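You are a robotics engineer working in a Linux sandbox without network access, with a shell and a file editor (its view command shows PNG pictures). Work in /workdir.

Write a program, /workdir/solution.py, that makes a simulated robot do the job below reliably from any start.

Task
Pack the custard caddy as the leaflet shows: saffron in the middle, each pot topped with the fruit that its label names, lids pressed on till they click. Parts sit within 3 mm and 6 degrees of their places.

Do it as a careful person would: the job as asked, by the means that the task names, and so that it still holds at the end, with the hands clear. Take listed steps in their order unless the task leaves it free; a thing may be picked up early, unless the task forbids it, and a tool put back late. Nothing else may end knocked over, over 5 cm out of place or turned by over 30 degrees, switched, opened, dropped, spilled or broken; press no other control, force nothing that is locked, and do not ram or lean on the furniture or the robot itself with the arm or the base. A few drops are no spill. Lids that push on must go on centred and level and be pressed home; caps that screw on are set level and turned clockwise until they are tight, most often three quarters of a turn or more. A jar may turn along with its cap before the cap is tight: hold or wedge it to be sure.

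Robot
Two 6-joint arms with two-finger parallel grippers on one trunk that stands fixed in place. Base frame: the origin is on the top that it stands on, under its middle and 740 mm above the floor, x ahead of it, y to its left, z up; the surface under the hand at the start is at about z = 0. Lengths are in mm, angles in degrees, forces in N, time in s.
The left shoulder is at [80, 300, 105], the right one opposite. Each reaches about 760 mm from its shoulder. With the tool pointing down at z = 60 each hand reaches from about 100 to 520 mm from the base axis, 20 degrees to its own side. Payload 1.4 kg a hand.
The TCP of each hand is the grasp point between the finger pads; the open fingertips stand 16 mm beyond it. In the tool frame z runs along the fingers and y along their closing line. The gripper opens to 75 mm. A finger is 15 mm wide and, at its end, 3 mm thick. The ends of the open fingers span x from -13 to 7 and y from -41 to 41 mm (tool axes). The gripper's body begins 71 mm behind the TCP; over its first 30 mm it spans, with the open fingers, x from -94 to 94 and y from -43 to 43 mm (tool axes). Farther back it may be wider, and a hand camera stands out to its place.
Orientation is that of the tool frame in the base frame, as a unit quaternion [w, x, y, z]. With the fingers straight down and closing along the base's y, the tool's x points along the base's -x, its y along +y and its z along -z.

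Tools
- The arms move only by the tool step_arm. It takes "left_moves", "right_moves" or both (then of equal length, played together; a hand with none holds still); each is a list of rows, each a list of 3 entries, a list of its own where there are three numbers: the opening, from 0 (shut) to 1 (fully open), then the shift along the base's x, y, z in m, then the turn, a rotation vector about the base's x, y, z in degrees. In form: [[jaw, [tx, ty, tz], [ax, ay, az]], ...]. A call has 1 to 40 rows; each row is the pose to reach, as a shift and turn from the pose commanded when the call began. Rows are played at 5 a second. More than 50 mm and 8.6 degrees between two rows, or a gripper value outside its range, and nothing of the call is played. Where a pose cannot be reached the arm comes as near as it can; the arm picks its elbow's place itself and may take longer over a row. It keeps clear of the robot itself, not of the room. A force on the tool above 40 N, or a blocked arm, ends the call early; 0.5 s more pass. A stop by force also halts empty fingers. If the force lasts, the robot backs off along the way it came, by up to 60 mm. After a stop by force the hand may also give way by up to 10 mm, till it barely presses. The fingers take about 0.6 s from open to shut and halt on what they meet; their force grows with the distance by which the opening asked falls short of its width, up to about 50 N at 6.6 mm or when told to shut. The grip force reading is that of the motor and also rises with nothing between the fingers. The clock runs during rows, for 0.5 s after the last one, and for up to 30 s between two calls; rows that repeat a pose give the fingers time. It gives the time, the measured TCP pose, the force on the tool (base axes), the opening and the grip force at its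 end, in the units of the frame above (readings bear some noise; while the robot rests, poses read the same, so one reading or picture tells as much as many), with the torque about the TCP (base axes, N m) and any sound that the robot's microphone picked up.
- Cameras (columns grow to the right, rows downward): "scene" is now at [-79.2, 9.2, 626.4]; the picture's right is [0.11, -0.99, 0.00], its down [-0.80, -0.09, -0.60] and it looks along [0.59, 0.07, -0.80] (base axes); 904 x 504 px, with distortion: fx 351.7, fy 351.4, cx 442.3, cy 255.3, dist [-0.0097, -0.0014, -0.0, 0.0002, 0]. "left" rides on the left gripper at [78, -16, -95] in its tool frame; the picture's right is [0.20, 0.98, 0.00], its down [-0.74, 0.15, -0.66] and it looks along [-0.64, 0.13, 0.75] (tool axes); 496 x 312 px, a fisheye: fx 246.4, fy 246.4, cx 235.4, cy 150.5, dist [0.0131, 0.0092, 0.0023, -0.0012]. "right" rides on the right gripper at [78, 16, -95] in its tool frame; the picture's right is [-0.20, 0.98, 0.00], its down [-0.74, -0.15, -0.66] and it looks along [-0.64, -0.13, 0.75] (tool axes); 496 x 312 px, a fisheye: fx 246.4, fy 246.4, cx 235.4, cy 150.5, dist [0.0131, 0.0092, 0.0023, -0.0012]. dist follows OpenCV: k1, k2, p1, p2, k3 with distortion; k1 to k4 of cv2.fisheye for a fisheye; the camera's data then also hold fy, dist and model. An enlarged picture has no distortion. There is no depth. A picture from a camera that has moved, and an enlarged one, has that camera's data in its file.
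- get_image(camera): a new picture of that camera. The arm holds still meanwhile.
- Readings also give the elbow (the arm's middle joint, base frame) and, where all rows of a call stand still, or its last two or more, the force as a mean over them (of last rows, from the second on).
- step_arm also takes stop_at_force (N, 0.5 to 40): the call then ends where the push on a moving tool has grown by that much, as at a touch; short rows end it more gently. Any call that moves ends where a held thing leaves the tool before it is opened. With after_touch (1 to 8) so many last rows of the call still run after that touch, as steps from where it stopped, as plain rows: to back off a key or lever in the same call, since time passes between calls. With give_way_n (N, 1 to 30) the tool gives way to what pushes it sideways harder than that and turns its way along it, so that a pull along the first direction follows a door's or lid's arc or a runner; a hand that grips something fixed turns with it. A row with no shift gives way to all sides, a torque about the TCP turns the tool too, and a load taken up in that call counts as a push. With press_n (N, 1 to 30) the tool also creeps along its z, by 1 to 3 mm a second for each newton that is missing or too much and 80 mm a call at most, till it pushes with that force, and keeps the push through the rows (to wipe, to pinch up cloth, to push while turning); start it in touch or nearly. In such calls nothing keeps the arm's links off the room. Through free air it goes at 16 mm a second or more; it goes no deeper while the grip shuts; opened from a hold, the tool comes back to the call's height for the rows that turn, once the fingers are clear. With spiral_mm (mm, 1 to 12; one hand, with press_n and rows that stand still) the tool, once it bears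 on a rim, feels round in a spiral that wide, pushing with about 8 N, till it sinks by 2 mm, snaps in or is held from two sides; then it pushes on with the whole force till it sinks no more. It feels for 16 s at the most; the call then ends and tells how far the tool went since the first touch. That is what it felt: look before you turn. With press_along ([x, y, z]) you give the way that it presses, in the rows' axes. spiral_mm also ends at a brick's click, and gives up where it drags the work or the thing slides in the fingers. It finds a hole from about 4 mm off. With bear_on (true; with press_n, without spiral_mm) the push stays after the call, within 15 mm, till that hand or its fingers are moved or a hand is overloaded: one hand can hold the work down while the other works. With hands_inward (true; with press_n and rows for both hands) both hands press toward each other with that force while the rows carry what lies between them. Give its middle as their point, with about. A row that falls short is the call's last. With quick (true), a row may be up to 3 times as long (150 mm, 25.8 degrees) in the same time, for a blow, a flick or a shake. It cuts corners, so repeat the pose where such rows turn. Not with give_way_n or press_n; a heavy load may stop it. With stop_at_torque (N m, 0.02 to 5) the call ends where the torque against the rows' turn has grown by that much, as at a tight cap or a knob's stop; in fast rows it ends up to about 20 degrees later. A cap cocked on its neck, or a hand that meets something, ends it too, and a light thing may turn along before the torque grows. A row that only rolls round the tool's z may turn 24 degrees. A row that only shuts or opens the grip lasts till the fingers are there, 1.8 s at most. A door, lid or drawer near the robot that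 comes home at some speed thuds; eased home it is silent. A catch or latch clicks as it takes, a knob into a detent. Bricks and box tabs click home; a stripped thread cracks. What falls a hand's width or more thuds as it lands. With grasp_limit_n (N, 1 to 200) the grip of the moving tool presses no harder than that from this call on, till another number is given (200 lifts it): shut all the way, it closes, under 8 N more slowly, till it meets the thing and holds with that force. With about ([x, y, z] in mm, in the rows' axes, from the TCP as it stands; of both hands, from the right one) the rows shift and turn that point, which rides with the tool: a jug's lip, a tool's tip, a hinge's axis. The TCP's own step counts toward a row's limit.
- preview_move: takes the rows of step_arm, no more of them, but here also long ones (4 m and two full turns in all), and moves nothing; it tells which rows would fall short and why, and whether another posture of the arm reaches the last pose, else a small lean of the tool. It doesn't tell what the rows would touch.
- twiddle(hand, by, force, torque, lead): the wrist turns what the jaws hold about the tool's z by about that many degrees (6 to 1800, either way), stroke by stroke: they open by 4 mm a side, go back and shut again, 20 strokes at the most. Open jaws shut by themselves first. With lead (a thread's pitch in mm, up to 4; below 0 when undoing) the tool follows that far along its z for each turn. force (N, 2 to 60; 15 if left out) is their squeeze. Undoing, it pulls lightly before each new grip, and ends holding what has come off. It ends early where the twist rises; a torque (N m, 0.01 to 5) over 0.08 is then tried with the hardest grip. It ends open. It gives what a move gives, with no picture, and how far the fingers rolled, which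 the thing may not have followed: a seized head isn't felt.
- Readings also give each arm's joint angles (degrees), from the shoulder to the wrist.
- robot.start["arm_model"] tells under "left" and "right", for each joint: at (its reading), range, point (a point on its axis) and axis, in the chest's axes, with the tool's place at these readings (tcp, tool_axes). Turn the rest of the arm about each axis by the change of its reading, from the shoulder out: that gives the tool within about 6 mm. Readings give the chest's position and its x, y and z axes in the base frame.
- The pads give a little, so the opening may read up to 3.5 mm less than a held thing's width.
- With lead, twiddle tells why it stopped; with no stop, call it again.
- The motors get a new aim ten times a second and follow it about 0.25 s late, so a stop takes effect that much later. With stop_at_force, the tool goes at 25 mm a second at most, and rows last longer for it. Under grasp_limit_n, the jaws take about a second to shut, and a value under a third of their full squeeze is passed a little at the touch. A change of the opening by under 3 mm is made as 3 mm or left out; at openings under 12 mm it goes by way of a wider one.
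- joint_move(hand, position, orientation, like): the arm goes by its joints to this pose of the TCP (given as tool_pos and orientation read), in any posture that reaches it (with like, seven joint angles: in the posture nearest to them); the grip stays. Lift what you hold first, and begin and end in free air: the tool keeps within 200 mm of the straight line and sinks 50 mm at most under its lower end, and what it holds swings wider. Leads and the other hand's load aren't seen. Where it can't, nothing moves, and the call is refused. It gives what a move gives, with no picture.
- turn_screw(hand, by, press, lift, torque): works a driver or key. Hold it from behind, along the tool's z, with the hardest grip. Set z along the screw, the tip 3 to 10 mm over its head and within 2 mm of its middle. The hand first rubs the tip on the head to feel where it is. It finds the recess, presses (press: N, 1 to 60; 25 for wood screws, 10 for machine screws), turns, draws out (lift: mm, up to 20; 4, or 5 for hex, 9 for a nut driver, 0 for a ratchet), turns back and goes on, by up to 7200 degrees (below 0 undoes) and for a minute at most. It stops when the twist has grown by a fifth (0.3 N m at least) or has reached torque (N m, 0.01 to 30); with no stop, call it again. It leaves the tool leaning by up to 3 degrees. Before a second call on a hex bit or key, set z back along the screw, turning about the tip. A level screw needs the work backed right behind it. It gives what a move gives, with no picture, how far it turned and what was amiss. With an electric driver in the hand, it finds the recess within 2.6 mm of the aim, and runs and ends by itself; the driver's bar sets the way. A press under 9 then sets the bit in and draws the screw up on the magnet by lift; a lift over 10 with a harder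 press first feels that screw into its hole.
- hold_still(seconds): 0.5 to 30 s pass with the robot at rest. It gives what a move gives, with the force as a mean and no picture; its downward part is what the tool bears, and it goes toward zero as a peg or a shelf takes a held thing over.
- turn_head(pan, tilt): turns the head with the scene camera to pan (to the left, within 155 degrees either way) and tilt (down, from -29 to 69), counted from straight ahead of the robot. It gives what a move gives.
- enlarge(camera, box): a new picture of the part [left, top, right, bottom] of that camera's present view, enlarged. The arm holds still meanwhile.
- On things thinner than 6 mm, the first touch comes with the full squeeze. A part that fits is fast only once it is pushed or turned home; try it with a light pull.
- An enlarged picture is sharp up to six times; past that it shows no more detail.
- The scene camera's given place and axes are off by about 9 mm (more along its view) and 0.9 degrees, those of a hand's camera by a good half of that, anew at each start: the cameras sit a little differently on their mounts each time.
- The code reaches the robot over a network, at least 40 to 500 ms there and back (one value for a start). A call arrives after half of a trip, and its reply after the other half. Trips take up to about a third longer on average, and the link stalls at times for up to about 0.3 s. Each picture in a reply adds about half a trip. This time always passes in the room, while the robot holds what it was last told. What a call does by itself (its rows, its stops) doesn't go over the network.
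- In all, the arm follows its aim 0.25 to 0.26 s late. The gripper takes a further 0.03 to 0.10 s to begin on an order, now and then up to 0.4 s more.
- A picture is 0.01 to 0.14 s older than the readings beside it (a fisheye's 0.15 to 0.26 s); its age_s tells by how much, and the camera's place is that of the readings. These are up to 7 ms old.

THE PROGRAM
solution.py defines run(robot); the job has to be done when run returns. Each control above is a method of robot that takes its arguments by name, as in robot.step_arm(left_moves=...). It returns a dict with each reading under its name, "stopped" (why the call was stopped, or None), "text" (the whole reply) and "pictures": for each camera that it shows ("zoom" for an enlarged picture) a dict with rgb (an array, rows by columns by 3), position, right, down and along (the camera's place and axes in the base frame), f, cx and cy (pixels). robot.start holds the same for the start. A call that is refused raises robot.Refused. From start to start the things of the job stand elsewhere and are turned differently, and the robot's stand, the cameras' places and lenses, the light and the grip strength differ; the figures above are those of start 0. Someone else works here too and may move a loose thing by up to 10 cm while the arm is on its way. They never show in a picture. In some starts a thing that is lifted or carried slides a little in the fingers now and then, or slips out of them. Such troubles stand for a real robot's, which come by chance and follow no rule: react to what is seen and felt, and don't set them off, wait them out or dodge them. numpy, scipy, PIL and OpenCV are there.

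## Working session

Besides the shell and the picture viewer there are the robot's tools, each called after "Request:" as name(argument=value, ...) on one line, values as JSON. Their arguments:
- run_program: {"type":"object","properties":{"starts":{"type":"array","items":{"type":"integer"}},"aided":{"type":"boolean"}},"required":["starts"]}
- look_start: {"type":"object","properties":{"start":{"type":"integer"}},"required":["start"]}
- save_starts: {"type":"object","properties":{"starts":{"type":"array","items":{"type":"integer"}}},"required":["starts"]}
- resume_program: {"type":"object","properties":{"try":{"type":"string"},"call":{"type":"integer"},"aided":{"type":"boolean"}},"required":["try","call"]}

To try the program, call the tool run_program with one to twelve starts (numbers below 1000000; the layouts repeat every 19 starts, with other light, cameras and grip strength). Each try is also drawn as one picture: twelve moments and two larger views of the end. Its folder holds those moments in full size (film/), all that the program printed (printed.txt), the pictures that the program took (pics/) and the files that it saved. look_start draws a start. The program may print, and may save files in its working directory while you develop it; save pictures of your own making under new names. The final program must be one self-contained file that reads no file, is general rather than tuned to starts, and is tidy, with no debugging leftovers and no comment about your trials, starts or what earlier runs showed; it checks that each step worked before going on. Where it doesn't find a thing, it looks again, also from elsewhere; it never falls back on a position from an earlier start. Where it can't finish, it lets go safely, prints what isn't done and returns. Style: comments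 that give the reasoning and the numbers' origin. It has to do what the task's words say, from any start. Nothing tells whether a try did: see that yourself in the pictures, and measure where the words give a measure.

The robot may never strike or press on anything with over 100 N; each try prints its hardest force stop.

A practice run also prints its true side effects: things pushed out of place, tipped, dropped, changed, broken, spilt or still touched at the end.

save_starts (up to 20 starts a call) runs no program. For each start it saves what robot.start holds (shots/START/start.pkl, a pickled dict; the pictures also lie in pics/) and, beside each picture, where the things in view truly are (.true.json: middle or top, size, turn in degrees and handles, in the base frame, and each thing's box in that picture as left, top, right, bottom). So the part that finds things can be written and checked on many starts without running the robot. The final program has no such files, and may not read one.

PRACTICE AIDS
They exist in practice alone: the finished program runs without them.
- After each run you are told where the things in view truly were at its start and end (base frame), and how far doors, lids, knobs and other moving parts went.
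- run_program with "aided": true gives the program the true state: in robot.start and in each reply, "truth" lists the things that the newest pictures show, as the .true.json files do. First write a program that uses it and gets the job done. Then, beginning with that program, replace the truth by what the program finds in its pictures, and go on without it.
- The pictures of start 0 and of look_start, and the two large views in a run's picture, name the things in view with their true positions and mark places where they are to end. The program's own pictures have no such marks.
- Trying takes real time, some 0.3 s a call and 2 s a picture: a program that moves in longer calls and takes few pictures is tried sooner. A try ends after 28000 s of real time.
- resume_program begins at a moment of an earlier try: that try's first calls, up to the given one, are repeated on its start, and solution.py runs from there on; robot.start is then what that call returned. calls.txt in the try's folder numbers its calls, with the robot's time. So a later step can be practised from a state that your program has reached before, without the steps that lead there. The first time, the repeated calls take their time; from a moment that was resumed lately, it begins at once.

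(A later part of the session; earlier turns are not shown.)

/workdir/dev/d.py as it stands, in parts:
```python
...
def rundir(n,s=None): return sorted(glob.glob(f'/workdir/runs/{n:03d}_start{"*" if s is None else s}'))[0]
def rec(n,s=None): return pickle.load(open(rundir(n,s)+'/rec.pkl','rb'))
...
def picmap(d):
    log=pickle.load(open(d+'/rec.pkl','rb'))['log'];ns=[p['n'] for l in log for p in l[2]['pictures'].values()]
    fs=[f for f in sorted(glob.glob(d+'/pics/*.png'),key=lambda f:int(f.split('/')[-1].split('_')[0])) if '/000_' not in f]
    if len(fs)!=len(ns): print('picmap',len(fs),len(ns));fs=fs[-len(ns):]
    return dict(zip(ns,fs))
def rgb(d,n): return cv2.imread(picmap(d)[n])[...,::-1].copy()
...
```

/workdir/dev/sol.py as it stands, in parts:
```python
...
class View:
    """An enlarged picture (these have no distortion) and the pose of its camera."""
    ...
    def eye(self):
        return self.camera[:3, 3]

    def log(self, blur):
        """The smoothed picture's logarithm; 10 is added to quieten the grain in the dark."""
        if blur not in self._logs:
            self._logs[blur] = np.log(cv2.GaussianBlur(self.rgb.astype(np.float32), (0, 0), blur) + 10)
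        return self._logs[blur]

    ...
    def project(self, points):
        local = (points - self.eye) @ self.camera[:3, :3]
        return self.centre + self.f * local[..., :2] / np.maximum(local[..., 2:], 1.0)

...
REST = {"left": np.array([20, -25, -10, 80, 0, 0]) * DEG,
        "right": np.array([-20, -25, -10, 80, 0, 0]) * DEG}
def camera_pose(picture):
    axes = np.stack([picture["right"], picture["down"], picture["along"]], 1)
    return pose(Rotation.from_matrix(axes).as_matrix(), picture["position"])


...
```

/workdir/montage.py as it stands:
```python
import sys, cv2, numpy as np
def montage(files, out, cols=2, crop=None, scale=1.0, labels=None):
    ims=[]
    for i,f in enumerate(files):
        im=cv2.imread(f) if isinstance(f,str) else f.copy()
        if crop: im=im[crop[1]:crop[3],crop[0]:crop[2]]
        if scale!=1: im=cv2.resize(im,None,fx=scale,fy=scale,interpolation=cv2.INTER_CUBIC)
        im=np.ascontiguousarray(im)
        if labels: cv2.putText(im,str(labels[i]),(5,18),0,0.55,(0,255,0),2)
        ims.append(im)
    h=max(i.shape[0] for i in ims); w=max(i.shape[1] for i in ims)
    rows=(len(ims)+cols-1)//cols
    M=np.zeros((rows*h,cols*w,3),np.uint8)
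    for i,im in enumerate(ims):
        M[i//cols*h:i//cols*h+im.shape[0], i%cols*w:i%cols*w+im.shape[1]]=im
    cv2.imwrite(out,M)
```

Request:
run_program(starts=[105,106,107,108,109,110,111,112,113], aided=true)

```text
start 105: the program ran to its end; ended at 10 s after 17 calls; force stops 0; side effects: none; picture: runs/013_start105/film.png
truly, at the start (base frame, mm): custard caddy middle [334.0, 102.0, 15.0], turned -89.0 degrees; saffron tin middle [271.0, 307.0, 30.0], turned -114.0 degrees; custard pot middle [220.0, 404.0, 27.0], turned -126.0 degrees; custard pot middle [319.0, 380.0, 37.0], turned 85.0 degrees; custard pot middle [415.0, 527.0, 32.0], turned -121.0 degrees; custard pot middle [426.0, 399.0, 37.0], turned 22.0 degrees; ripe strawberry middle [191.0, -17.0, 14.0], turned -44.0 degrees; seedless grape middle [387.0, -65.0, 11.0], turned -41.0 degrees; apple piece middle [247.0, -123.0, 16.0], turned 59.0 degrees; banana slice middle [243.0, 513.0, 8.0], turned -12.0 degrees; dome lid middle [329.0, -184.0, 32.0], turned 84.0 degrees; dome lid middle [287.0, -366.0, 26.0], turned 55.0 degrees; dome lid middle [422.0, -270.0, 32.0], turned -55.0 degrees; dome lid middle [434.0, -384.0, 22.0], turned -138.0 degrees; lemon wedge middle [361.0, 287.0, 20.0], turned 170.0 degrees; pot board middle [369.0, 379.0, 5.0], turned -95.0 degrees
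truly, at the end (base frame, mm): custard caddy middle [334.0, 102.0, 15.0], turned -89.0 degrees; saffron tin middle [271.0, 307.0, 30.0], turned -114.0 degrees; custard pot middle [220.0, 404.0, 27.0], turned -126.0 degrees; custard pot middle [319.0, 380.0, 37.0], turned 85.0 degrees; custard pot middle [415.0, 527.0, 32.0], turned -121.0 degrees; custard pot middle [426.0, 399.0, 37.0], turned 22.0 degrees; seedless grape middle [387.0, -65.0, 11.0], turned -41.0 degrees; banana slice middle [243.0, 513.0, 8.0], turned -12.0 degrees; dome lid middle [287.0, -366.0, 26.0], turned 55.0 degrees; dome lid middle [422.0, -270.0, 32.0], turned -55.0 degrees; dome lid middle [434.0, -384.0, 22.0], turned -138.0 degrees; lemon wedge middle [361.0, 287.0, 20.0], turned 170.0 degrees; pot board middle [369.0, 379.0, 5.0], turned -95.0 degrees; lid board middle [376.0, -208.0, 5.0], turned -92.0 degrees

start 106: the program ran to its end; ended at 14 s after 17 calls; force stops 0; side effects: none; picture: runs/013_start106/film.png
truly, at the start (base frame, mm): custard caddy middle [367.0, 0.0, 15.0], turned -90.0 degrees; saffron tin middle [458.0, 384.0, 30.0], turned -99.0 degrees; custard pot middle [535.0, 261.0, 27.0], turned 66.0 degrees; custard pot middle [312.0, 290.0, 37.0], turned -174.0 degrees; custard pot middle [227.0, 160.0, 32.0], turned -63.0 degrees; custard pot middle [418.0, 271.0, 37.0], turned 90.0 degrees; ripe strawberry middle [225.0, -89.0, 14.0], turned 18.0 degrees; seedless grape middle [468.0, -125.0, 11.0], turned 169.0 degrees; apple piece middle [431.0, -427.0, 11.0], turned 94.0 degrees; banana slice middle [218.0, 271.0, 8.0], turned 165.0 degrees; dome lid middle [318.0, -271.0, 32.0], turned 90.0 degrees; dome lid middle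 [517.0, -346.0, 26.0], turned -54.0 degrees; dome lid middle [395.0, -314.0, 32.0], turned 81.0 degrees; dome lid middle [238.0, -424.0, 26.0], turned 61.0 degrees; pot board middle [368.0, 275.0, 5.0], turned -90.0 degrees; lid board middle [368.0, -275.0, 5.0], turned -90.0 degrees
truly, at the end (base frame, mm): custard caddy middle [367.0, 0.0, 15.0], turned -90.0 degrees; saffron tin middle [458.0, 384.0, 30.0], turned -99.0 degrees; custard pot middle [535.0, 261.0, 27.0], turned 66.0 degrees; custard pot middle [312.0, 290.0, 37.0], turned -174.0 degrees; custard pot middle [227.0, 160.0, 32.0], turned -63.0 degrees; custard pot middle [418.0, 271.0, 37.0], turned 90.0 degrees; seedless grape middle [468.0, -125.0, 11.0], turned 169.0 degrees; apple piece middle [431.0, -427.0, 11.0], turned 94.0 degrees; banana slice middle [218.0, 271.0, 8.0], turned 165.0 degrees; dome lid middle [318.0, -271.0, 32.0], turned 90.0 degrees; dome lid middle [517.0, -346.0, 26.0], turned -54.0 degrees; dome lid middle [395.0, -314.0, 32.0], turned 81.0 degrees; dome lid middle [238.0, -424.0, 26.0], turned 61.0 degrees; pot board middle [368.0, 275.0, 5.0], turned -90.0 degrees; lid board middle [368.0, -275.0, 5.0], turned -90.0 degrees; lemon wedge middle [368.0, 183.0, 20.0], turned 175.0 degrees

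start 107: the program ran to its end; ended at 11 s after 17 calls; force stops 0; side effects: none; picture: runs/013_start107/film.png
truly, at the start (base frame, mm): custard caddy middle [337.0, 98.0, 15.0], turned -103.0 degrees; saffron tin middle [473.0, 261.0, 30.0], turned -128.0 degrees; custard pot middle [307.0, 522.0, 33.0], turned -45.0 degrees; custard pot middle [318.0, 371.0, 37.0], turned 90.0 degrees; custard pot middle [226.0, 388.0, 32.0], turned -6.0 degrees; custard pot middle [420.0, 390.0, 37.0], turned -13.0 degrees; ripe strawberry middle [210.0, -131.0, 14.0], turned 102.0 degrees; seedless grape middle [367.0, -87.0, 21.0], turned 163.0 degrees; apple piece middle [416.0, -273.0, 21.0], turned 21.0 degrees; banana slice middle [214.0, 320.0, 8.0], turned 124.0 degrees; dome lid middle [340.0, -189.0, 32.0], turned -61.0 degrees; dome lid middle [342.0, -320.0, 29.0], turned 130.0 degrees; dome lid middle [422.0, -170.0, 32.0], turned 93.0 degrees; dome lid middle [509.0, -248.0, 29.0], turned 157.0 degrees; lemon wedge middle [368.0, 283.0, 20.0], turned 175.0 degrees; pot board middle [368.0, 375.0, 5.0], turned -90.0 degrees
truly, at the end (base frame, mm): custard caddy middle [337.0, 98.0, 15.0], turned -103.0 degrees; saffron tin middle [473.0, 261.0, 30.0], turned -128.0 degrees; custard pot middle [307.0, 522.0, 33.0], turned -45.0 degrees; custard pot middle [318.0, 371.0, 37.0], turned 90.0 degrees; custard pot middle [226.0, 388.0, 32.0], turned -6.0 degrees; custard pot middle [420.0, 390.0, 37.0], turned -13.0 degrees; seedless grape middle [367.0, -87.0, 21.0], turned 163.0 degrees; apple piece middle [416.0, -273.0, 21.0], turned 21.0 degrees; banana slice middle [214.0, 320.0, 8.0], turned 124.0 degrees; dome lid middle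 [340.0, -189.0, 32.0], turned -61.0 degrees; dome lid middle [342.0, -320.0, 29.0], turned 130.0 degrees; dome lid middle [422.0, -170.0, 32.0], turned 93.0 degrees; dome lid middle [509.0, -248.0, 29.0], turned 157.0 degrees; pot board middle [368.0, 375.0, 5.0], turned -90.0 degrees; lemon wedge middle [368.0, 283.0, 20.0], turned 175.0 degrees; lid board middle [372.0, -177.0, 5.0], turned -87.0 degrees

start 108: the program ran to its end; ended at 12 s after 17 calls; force stops 0; side effects: none; picture: runs/013_start108/film.png
truly, at the start (base frame, mm): custard caddy middle [334.0, 35.0, 15.0], turned -96.0 degrees; saffron tin middle [219.0, 225.0, 18.0], turned -82.0 degrees; custard pot middle [323.0, 462.0, 27.0], turned 44.0 degrees; custard pot middle [318.0, 298.0, 37.0], turned 95.0 degrees; custard pot middle [223.0, 332.0, 32.0], turned -24.0 degrees; custard pot middle [400.0, 302.0, 37.0], turned 118.0 degrees; ripe strawberry middle [205.0, -207.0, 14.0], turned -137.0 degrees; seedless grape middle [479.0, -129.0, 11.0], turned 33.0 degrees; apple piece middle [192.0, -135.0, 11.0], turned 126.0 degrees; banana slice middle [449.0, 371.0, 18.0], turned 93.0 degrees; dome lid middle [318.0, -271.0, 32.0], turned 90.0 degrees; dome lid middle [325.0, -437.0, 22.0], turned 93.0 degrees; dome lid middle [418.0, -271.0, 32.0], turned 90.0 degrees; dome lid middle [479.0, -420.0, 27.0], turned 173.0 degrees; pot board middle [368.0, 305.0, 5.0], turned -85.0 degrees; lid board middle [368.0, -275.0, 5.0], turned -90.0 degrees
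truly, at the end (base frame, mm): custard caddy middle [334.0, 35.0, 15.0], turned -96.0 degrees; saffron tin middle [219.0, 225.0, 18.0], turned -82.0 degrees; custard pot middle [323.0, 462.0, 27.0], turned 44.0 degrees; custard pot middle [318.0, 298.0, 37.0], turned 95.0 degrees; custard pot middle [223.0, 332.0, 32.0], turned -24.0 degrees; custard pot middle [400.0, 302.0, 37.0], turned 118.0 degrees; seedless grape middle [479.0, -129.0, 11.0], turned 33.0 degrees; banana slice middle [449.0, 371.0, 18.0], turned 93.0 degrees; dome lid middle [318.0, -271.0, 32.0], turned 90.0 degrees; dome lid middle [325.0, -437.0, 22.0], turned 93.0 degrees; dome lid middle [418.0, -271.0, 32.0], turned 90.0 degrees; dome lid middle [479.0, -420.0, 27.0], turned 173.0 degrees; lid board middle [368.0, -275.0, 5.0], turned -90.0 degrees; pot board middle [368.0, 305.0, 5.0], turned -85.0 degrees; lemon wedge middle [375.0, 213.0, 20.0], turned 180.0 degrees; plunger middle [500.0, 360.0, 705.0], turned 90.0 degrees

start 109: the program ran to its end; ended at 13 s after 17 calls; force stops 0; side effects: none; picture: runs/013_start109/film.png
truly, at the start (base frame, mm): custard caddy middle [346.0, 10.0, 15.0], turned -72.0 degrees; saffron tin middle [370.0, 455.0, 20.0], turned 173.0 degrees; custard pot middle [274.0, 222.0, 37.0], turned 91.0 degrees; custard pot middle [318.0, 303.0, 37.0], turned 90.0 degrees; custard pot middle [526.0, 277.0, 27.0], turned -12.0 degrees; custard pot middle [418.0, 303.0, 37.0], turned 90.0 degrees; ripe strawberry middle [202.0, -156.0, 14.0], turned -143.0 degrees; seedless grape middle [401.0, -371.0, 21.0], turned -175.0 degrees; apple piece middle [512.0, -365.0, 11.0], turned -176.0 degrees; banana slice middle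 [460.0, 158.0, 14.0], turned 176.0 degrees; dome lid middle [325.0, -278.0, 32.0], turned -76.0 degrees; dome lid middle [521.0, -270.0, 22.0], turned -143.0 degrees; dome lid middle [412.0, -279.0, 32.0], turned 84.0 degrees; dome lid middle [372.0, -452.0, 22.0], turned 40.0 degrees; pot board middle [368.0, 307.0, 5.0], turned -90.0 degrees; lid board middle [363.0, -271.0, 5.0], turned -91.0 degrees
truly, at the end (base frame, mm): custard caddy middle [346.0, 10.0, 15.0], turned -72.0 degrees; saffron tin middle [370.0, 455.0, 20.0], turned 173.0 degrees; custard pot middle [274.0, 222.0, 37.0], turned 91.0 degrees; custard pot middle [318.0, 303.0, 37.0], turned 90.0 degrees; custard pot middle [526.0, 277.0, 27.0], turned -12.0 degrees; custard pot middle [418.0, 303.0, 37.0], turned 90.0 degrees; seedless grape middle [401.0, -371.0, 21.0], turned -175.0 degrees; apple piece middle [512.0, -365.0, 11.0], turned -176.0 degrees; banana slice middle [460.0, 158.0, 14.0], turned 176.0 degrees; dome lid middle [325.0, -278.0, 32.0], turned -76.0 degrees; dome lid middle [521.0, -270.0, 22.0], turned -143.0 degrees; dome lid middle [412.0, -279.0, 32.0], turned 84.0 degrees; dome lid middle [372.0, -452.0, 22.0], turned 40.0 degrees; pot board middle [368.0, 307.0, 5.0], turned -90.0 degrees; lid board middle [363.0, -271.0, 5.0], turned -91.0 degrees; lemon wedge middle [368.0, 214.0, 20.0], turned 175.0 degrees

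start 110: the program ran to its end; ended at 11 s after 17 calls; force stops 0; side effects: none; picture: runs/013_start110/film.png
truly, at the start (base frame, mm): custard caddy middle [335.0, -2.0, 15.0], turned -98.0 degrees; saffron tin middle [224.0, 179.0, 20.0], turned 83.0 degrees; custard pot middle [276.0, 440.0, 27.0], turned -172.0 degrees; custard pot middle [318.0, 271.0, 37.0], turned 90.0 degrees; custard pot middle [506.0, 282.0, 32.0], turned -33.0 degrees; custard pot middle [399.0, 268.0, 37.0], turned 116.0 degrees; ripe strawberry middle [210.0, -202.0, 14.0], turned 138.0 degrees; seedless grape middle [451.0, -350.0, 21.0], turned -53.0 degrees; apple piece middle [502.0, -389.0, 15.0], turned -103.0 degrees; banana slice middle [261.0, 272.0, 18.0], turned 102.0 degrees; dome lid middle [328.0, -249.0, 32.0], turned -87.0 degrees; dome lid middle [383.0, -414.0, 30.0], turned -5.0 degrees; dome lid middle [418.0, -271.0, 32.0], turned 90.0 degrees; dome lid middle [525.0, -293.0, 22.0], turned 17.0 degrees; pot board middle [368.0, 275.0, 5.0], turned -90.0 degrees; lid board middle [368.0, -275.0, 5.0], turned -90.0 degrees
truly, at the end (base frame, mm): custard caddy middle [335.0, -2.0, 15.0], turned -98.0 degrees; saffron tin middle [224.0, 179.0, 20.0], turned 83.0 degrees; custard pot middle [276.0, 440.0, 27.0], turned -172.0 degrees; custard pot middle [318.0, 271.0, 37.0], turned 90.0 degrees; custard pot middle [506.0, 282.0, 32.0], turned -33.0 degrees; custard pot middle [399.0, 268.0, 37.0], turned 116.0 degrees; seedless grape middle [451.0, -350.0, 21.0], turned -53.0 degrees; apple piece middle [502.0, -389.0, 15.0], turned -103.0 degrees; banana slice middle [261.0, 272.0, 18.0], turned 102.0 degrees; dome lid middle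 [328.0, -249.0, 32.0], turned -87.0 degrees; dome lid middle [383.0, -414.0, 30.0], turned -5.0 degrees; dome lid middle [418.0, -271.0, 32.0], turned 90.0 degrees; dome lid middle [525.0, -293.0, 22.0], turned 17.0 degrees; pot board middle [368.0, 275.0, 5.0], turned -90.0 degrees; lid board middle [368.0, -275.0, 5.0], turned -90.0 degrees; lemon wedge middle [368.0, 183.0, 20.0], turned 175.0 degrees

start 111: the program ran to its end; ended at 13 s after 17 calls; force stops 0; side effects: none; picture: runs/013_start111/film.png
truly, at the start (base frame, mm): custard caddy middle [314.0, -109.0, 15.0], turned 177.0 degrees; saffron tin middle [454.0, 66.0, 30.0], turned -88.0 degrees; custard pot middle [414.0, 321.0, 27.0], turned 153.0 degrees; custard pot middle [320.0, 148.0, 37.0], turned 92.0 degrees; custard pot middle [512.0, 186.0, 32.0], turned 150.0 degrees; custard pot middle [417.0, 199.0, 37.0], turned 166.0 degrees; ripe strawberry middle [288.0, -285.0, 24.0], turned 90.0 degrees; seedless grape middle [218.0, -378.0, 11.0], turned -25.0 degrees; apple piece middle [235.0, -320.0, 16.0], turned -92.0 degrees; banana slice middle [235.0, 258.0, 14.0], turned 75.0 degrees; dome lid middle [318.0, -371.0, 32.0], turned 90.0 degrees; dome lid middle [354.0, -551.0, 22.0], turned -101.0 degrees; dome lid middle [418.0, -371.0, 32.0], turned 90.0 degrees; dome lid middle [354.0, -444.0, 32.0], turned -179.0 degrees; lid board middle [368.0, -375.0, 5.0], turned -90.0 degrees; pot board middle [370.0, 154.0, 5.0], turned -88.0 degrees
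truly, at the end (base frame, mm): custard caddy middle [314.0, -109.0, 15.0], turned 177.0 degrees; saffron tin middle [454.0, 66.0, 30.0], turned -88.0 degrees; custard pot middle [414.0, 321.0, 27.0], turned 153.0 degrees; custard pot middle [320.0, 148.0, 37.0], turned 92.0 degrees; custard pot middle [512.0, 186.0, 32.0], turned 150.0 degrees; custard pot middle [417.0, 199.0, 37.0], turned 166.0 degrees; ripe strawberry middle [288.0, -285.0, 24.0], turned 90.0 degrees; seedless grape middle [218.0, -378.0, 11.0], turned -25.0 degrees; banana slice middle [235.0, 258.0, 14.0], turned 75.0 degrees; dome lid middle [318.0, -371.0, 32.0], turned 90.0 degrees; dome lid middle [354.0, -551.0, 22.0], turned -101.0 degrees; dome lid middle [418.0, -371.0, 32.0], turned 90.0 degrees; dome lid middle [354.0, -444.0, 32.0], turned -179.0 degrees; lid board middle [368.0, -375.0, 5.0], turned -90.0 degrees; pot board middle [370.0, 154.0, 5.0], turned -88.0 degrees; clamp nut middle [487.0, -350.0, 680.0], turned 90.0 degrees

start 112: the program ran to its end; ended at 13 s after 17 calls; force stops 0; side effects: none; picture: runs/013_start112/film.png
truly, at the start (base frame, mm): custard caddy middle [317.0, 0.0, 15.0], turned -90.0 degrees; saffron tin middle [214.0, 129.0, 25.0], turned 175.0 degrees; custard pot middle [483.0, 284.0, 27.0], turned -61.0 degrees; custard pot middle [268.0, 271.0, 37.0], turned 90.0 degrees; custard pot middle [355.0, 416.0, 34.0], turned 64.0 degrees; custard pot middle [361.0, 320.0, 37.0], turned 13.0 degrees; ripe strawberry middle [164.0, -107.0, 14.0], turned 43.0 degrees; seedless grape middle [221.0, -129.0, 11.0], turned -79.0 degrees; apple piece middle [171.0, -162.0, 11.0], turned 165.0 degrees; banana slice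 middle [265.0, 400.0, 18.0], turned -91.0 degrees; dome lid middle [268.0, -271.0, 32.0], turned 90.0 degrees; dome lid middle [285.0, -399.0, 32.0], turned -61.0 degrees; dome lid middle [368.0, -271.0, 32.0], turned 90.0 degrees; dome lid middle [371.0, -160.0, 32.0], turned -90.0 degrees; pot board middle [318.0, 275.0, 5.0], turned -90.0 degrees; lid board middle [318.0, -275.0, 5.0], turned -90.0 degrees
truly, at the end (base frame, mm): custard caddy middle [317.0, 0.0, 15.0], turned -90.0 degrees; saffron tin middle [214.0, 129.0, 25.0], turned 175.0 degrees; custard pot middle [483.0, 284.0, 27.0], turned -61.0 degrees; custard pot middle [268.0, 271.0, 37.0], turned 90.0 degrees; custard pot middle [355.0, 416.0, 34.0], turned 64.0 degrees; custard pot middle [361.0, 320.0, 37.0], turned 13.0 degrees; seedless grape middle [221.0, -129.0, 11.0], turned -79.0 degrees; banana slice middle [265.0, 400.0, 18.0], turned -91.0 degrees; dome lid middle [268.0, -271.0, 32.0], turned 90.0 degrees; dome lid middle [285.0, -399.0, 32.0], turned -61.0 degrees; dome lid middle [368.0, -271.0, 32.0], turned 90.0 degrees; dome lid middle [371.0, -160.0, 32.0], turned -90.0 degrees; lid board middle [318.0, -275.0, 5.0], turned -90.0 degrees; pot board middle [318.0, 275.0, 5.0], turned -90.0 degrees; lemon wedge middle [318.0, 183.0, 20.0], turned 175.0 degrees; plunger middle [450.0, 360.0, 705.0], turned 90.0 degrees

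start 113: the program ran to its end; ended at 12 s after 17 calls; force stops 0; side effects: none; picture: runs/013_start113/film.png
truly, at the start (base frame, mm): custard caddy middle [349.0, 67.0, 15.0], turned 180.0 degrees; saffron tin middle [398.0, 233.0, 30.0], turned -90.0 degrees; custard pot middle [384.0, 471.0, 33.0], turned 86.0 degrees; custard pot middle [258.0, 311.0, 37.0], turned 45.0 degrees; custard pot middle [268.0, 501.0, 27.0], turned 80.0 degrees; custard pot middle [368.0, 321.0, 37.0], turned 90.0 degrees; ripe strawberry middle [147.0, -161.0, 14.0], turned -19.0 degrees; seedless grape middle [207.0, -81.0, 21.0], turned 168.0 degrees; apple piece middle [201.0, -140.0, 21.0], turned 101.0 degrees; dome lid middle [264.0, -221.0, 32.0], turned -8.0 degrees; dome lid middle [234.0, -308.0, 32.0], turned -55.0 degrees; dome lid middle [366.0, -201.0, 32.0], turned 89.0 degrees; dome lid middle [350.0, -102.0, 32.0], turned -131.0 degrees; pot board middle [318.0, 325.0, 5.0], turned -90.0 degrees; lemon wedge middle [318.0, 233.0, 20.0], turned 175.0 degrees; lid board middle [315.0, -204.0, 5.0], turned -91.0 degrees
truly, at the end (base frame, mm): custard caddy middle [349.0, 67.0, 15.0], turned 180.0 degrees; saffron tin middle [398.0, 233.0, 30.0], turned -90.0 degrees; custard pot middle [384.0, 471.0, 33.0], turned 86.0 degrees; custard pot middle [258.0, 311.0, 37.0], turned 45.0 degrees; custard pot middle [268.0, 501.0, 27.0], turned 80.0 degrees; custard pot middle [368.0, 321.0, 37.0], turned 90.0 degrees; seedless grape middle [207.0, -81.0, 21.0], turned 168.0 degrees; dome lid middle [366.0, -201.0, 32.0], turned 89.0 degrees; dome lid middle [350.0, -102.0, 32.0], turned -131.0 degrees; pot board middle [318.0,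 325.0, 5.0], turned -90.0 degrees; lemon wedge middle [318.0, 233.0, 20.0], turned 175.0 degrees; lid board middle [315.0, -204.0, 5.0], turned -91.0 degrees; plunger middle [450.0, 410.0, 705.0], turned 90.0 degrees; strainer disc middle [460.0, 265.0, 680.0], turned 90.0 degrees; clamp nut middle [437.0, -200.0, 680.0], turned 90.0 degrees; end cap middle [495.0, -262.0, 679.0], turned 90.0 degrees
```

```bash
cd /workdir
cd dev && python3 - <<'E'
from d import *
ims=[]
for n,s in ((12,96),(13,112)):
    d=rundir(n,s);m=picmap(d);k=sorted(m);print(len(k));ims.append(cv2.imread(m[k[-1]]))
    print([t for t in rec(n,s)['out']['truth'] if 'leaf' in t['name']])
montage([np.clip(i[:,200:750]*1.5,0,255).astype(np.uint8) for i in ims],'../tmp/m0.png',2,scale=1.6)
E
```

```text
13
[]
13
[]
```

View /workdir/tmp/m0.png

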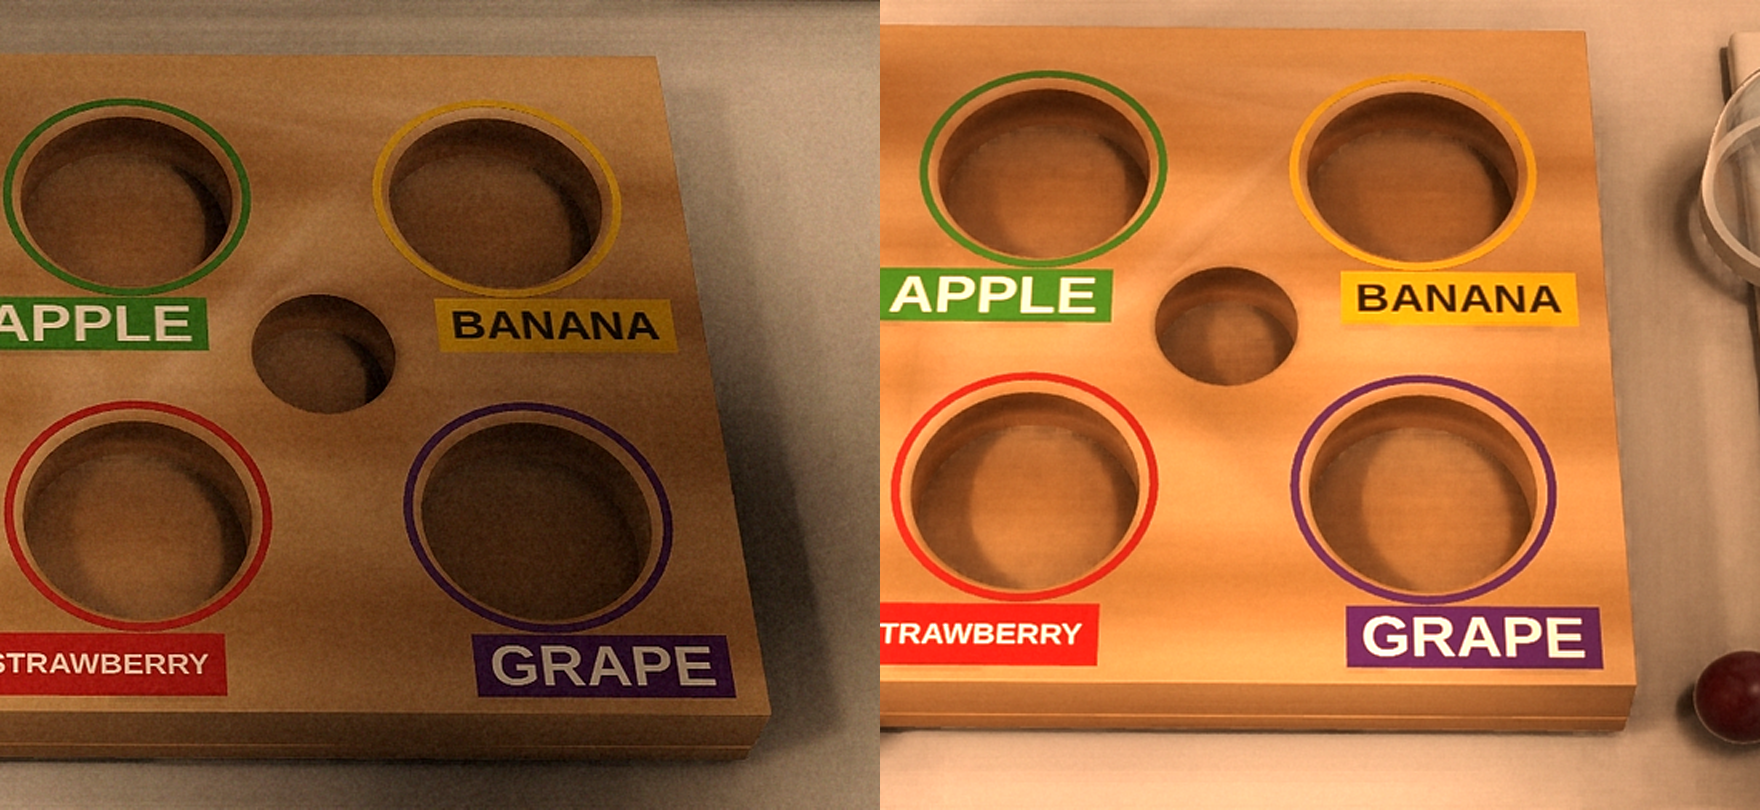

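```bash
cd /workdir && python3 -c "
import cv2,numpy as np
from montage import montage
i=cv2.imread('runs/002_start0/pics/003_zoom.png');i=np.clip((i/255.)**.8*380,0,255).astype(np.uint8)
a=cv2.resize(i[55:125,485:760],None,fx=4,fy=4,interpolation=cv2.INTER_CUBIC);b=cv2.resize(i[200:400,420:695],None,fx=4,fy=4,interpolation=cv2.INTER_CUBIC)
cv2.imwrite('tmp/m0.png',np.vstack([a,b]))"
```

```text
(no output)
```

View /workdir/tmp/m0.png

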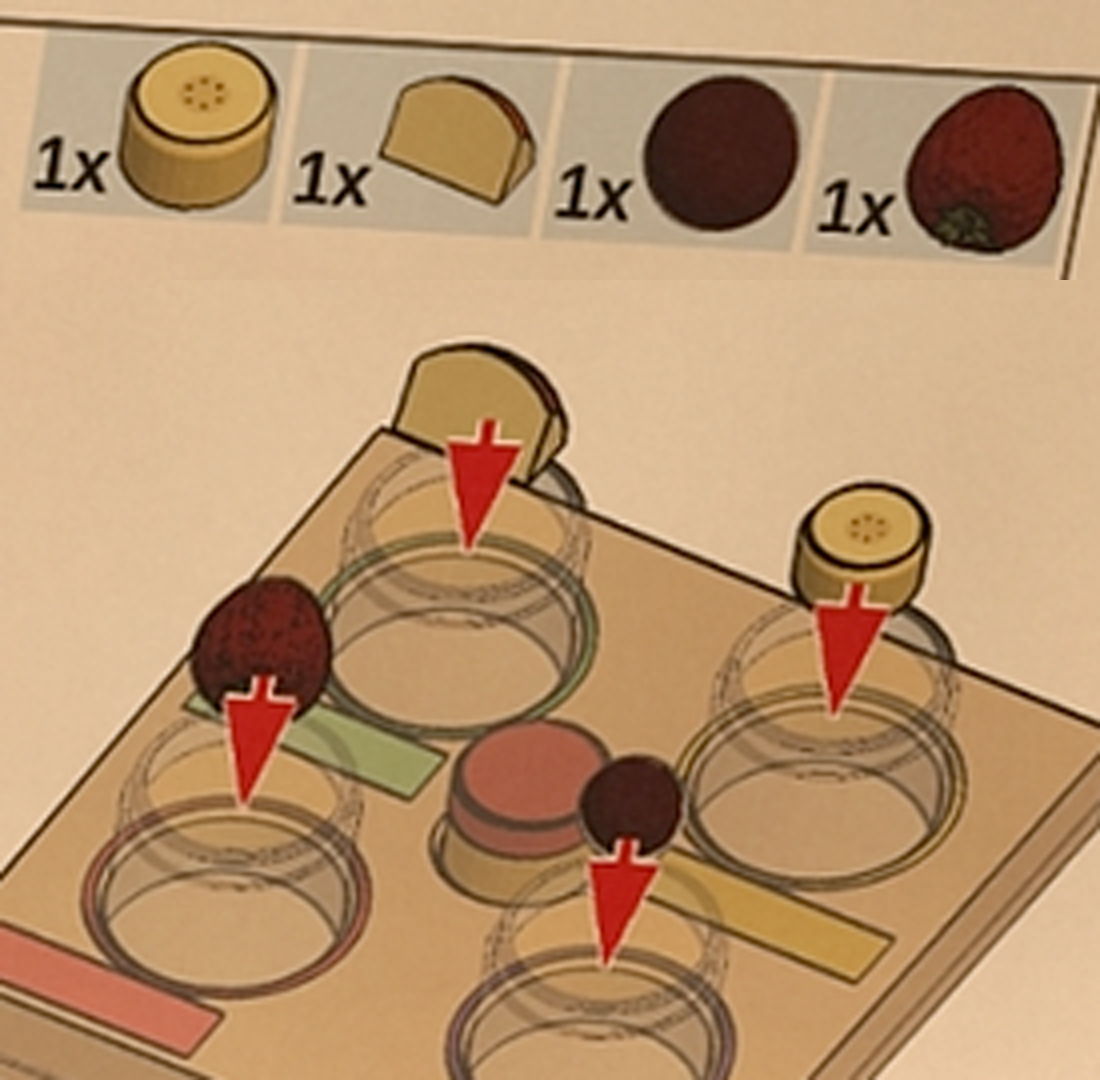

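```bash
cd /workdir
cd dev && cat > sv.py <<'E'
from d import *
STARTS=list(range(95,114))
def sdir(s): return rundir(12 if s<105 else 13,s)
def pictures(s):
    d=sdir(s);r=pickle.load(open(d+'/rec.pkl','rb'));P=[]
    for l in r['log']:
        for p in l[2]['pictures'].values(): P.append({**p,'rgb':rgb(d,p['n'])})
    return P,r['out']['truth']
def stitched(pictures):
    f=np.mean([p['f'] for p in pictures])
    spans=[(np.array([[0,0],np.shape(p['rgb'])[1::-1]])-[p['cx'],p['cy']])*f/p['f'] for p in pictures]
    low,high=np.min(spans,(0,1)),np.max(spans,(0,1));size=(high-low).astype(int)
    whole=np.zeros((size[1],size[0],3),np.uint8)
    for p,span in zip(pictures,spans):
        k=f/p['f'];cv2.warpAffine(np.asarray(p['rgb']),np.c_[k*np.eye(2),span[0]-low],tuple(size),whole,borderMode=cv2.BORDER_TRANSPARENT)
    return {**pictures[0],'rgb':whole,'f':f,'cx':-low[0],'cy':-low[1]}
if __name__=='__main__':
    ims=[]
    for s in (96,99,104,110):
        P,tr=pictures(s);v=View(stitched(P[3:11]),camera_pose(P[0]));print(v.size,v.f,P[1]['f'])
        x,y=np.meshgrid(np.arange(590,100,-2.),np.arange(630,-630,-2.),indexing='ij');G=np.stack([x,y,25+0*x],-1)
        L=cv2.remap(v.log(2),v.project(G).astype(np.float32),None,cv2.INTER_LINEAR);L=L-np.median(L.reshape(-1,3),0)
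        a=L[...,0]-L[...,1];b=L[...,1]-L[...,2];bl=L[...,2]-L[...,0]
        u=np.clip(128+bl*400,0,255).astype(np.uint8);bg=cv2.medianBlur(u,61)
        ims+=[np.clip(np.exp(L)*190,0,255).astype(np.uint8)[...,::-1],np.clip(np.stack([60+b*0,60+b*400,60+a*400],-1),0,255).astype(np.uint8),cv2.cvtColor(np.clip(100+(u*1.-bg)*2.5,0,255).astype(np.uint8),cv2.COLOR_GRAY2BGR)]
    montage(ims,'../tmp/m0.png',3)
E
python3 sv.py
```

```text
[3553  999] 1594.0124999999998 806.0
[3558 1000] 1596.3874999999998 806.4
[3564 1004] 1608.4625 813.6
[3539 1002] 1618.375 817.4
```

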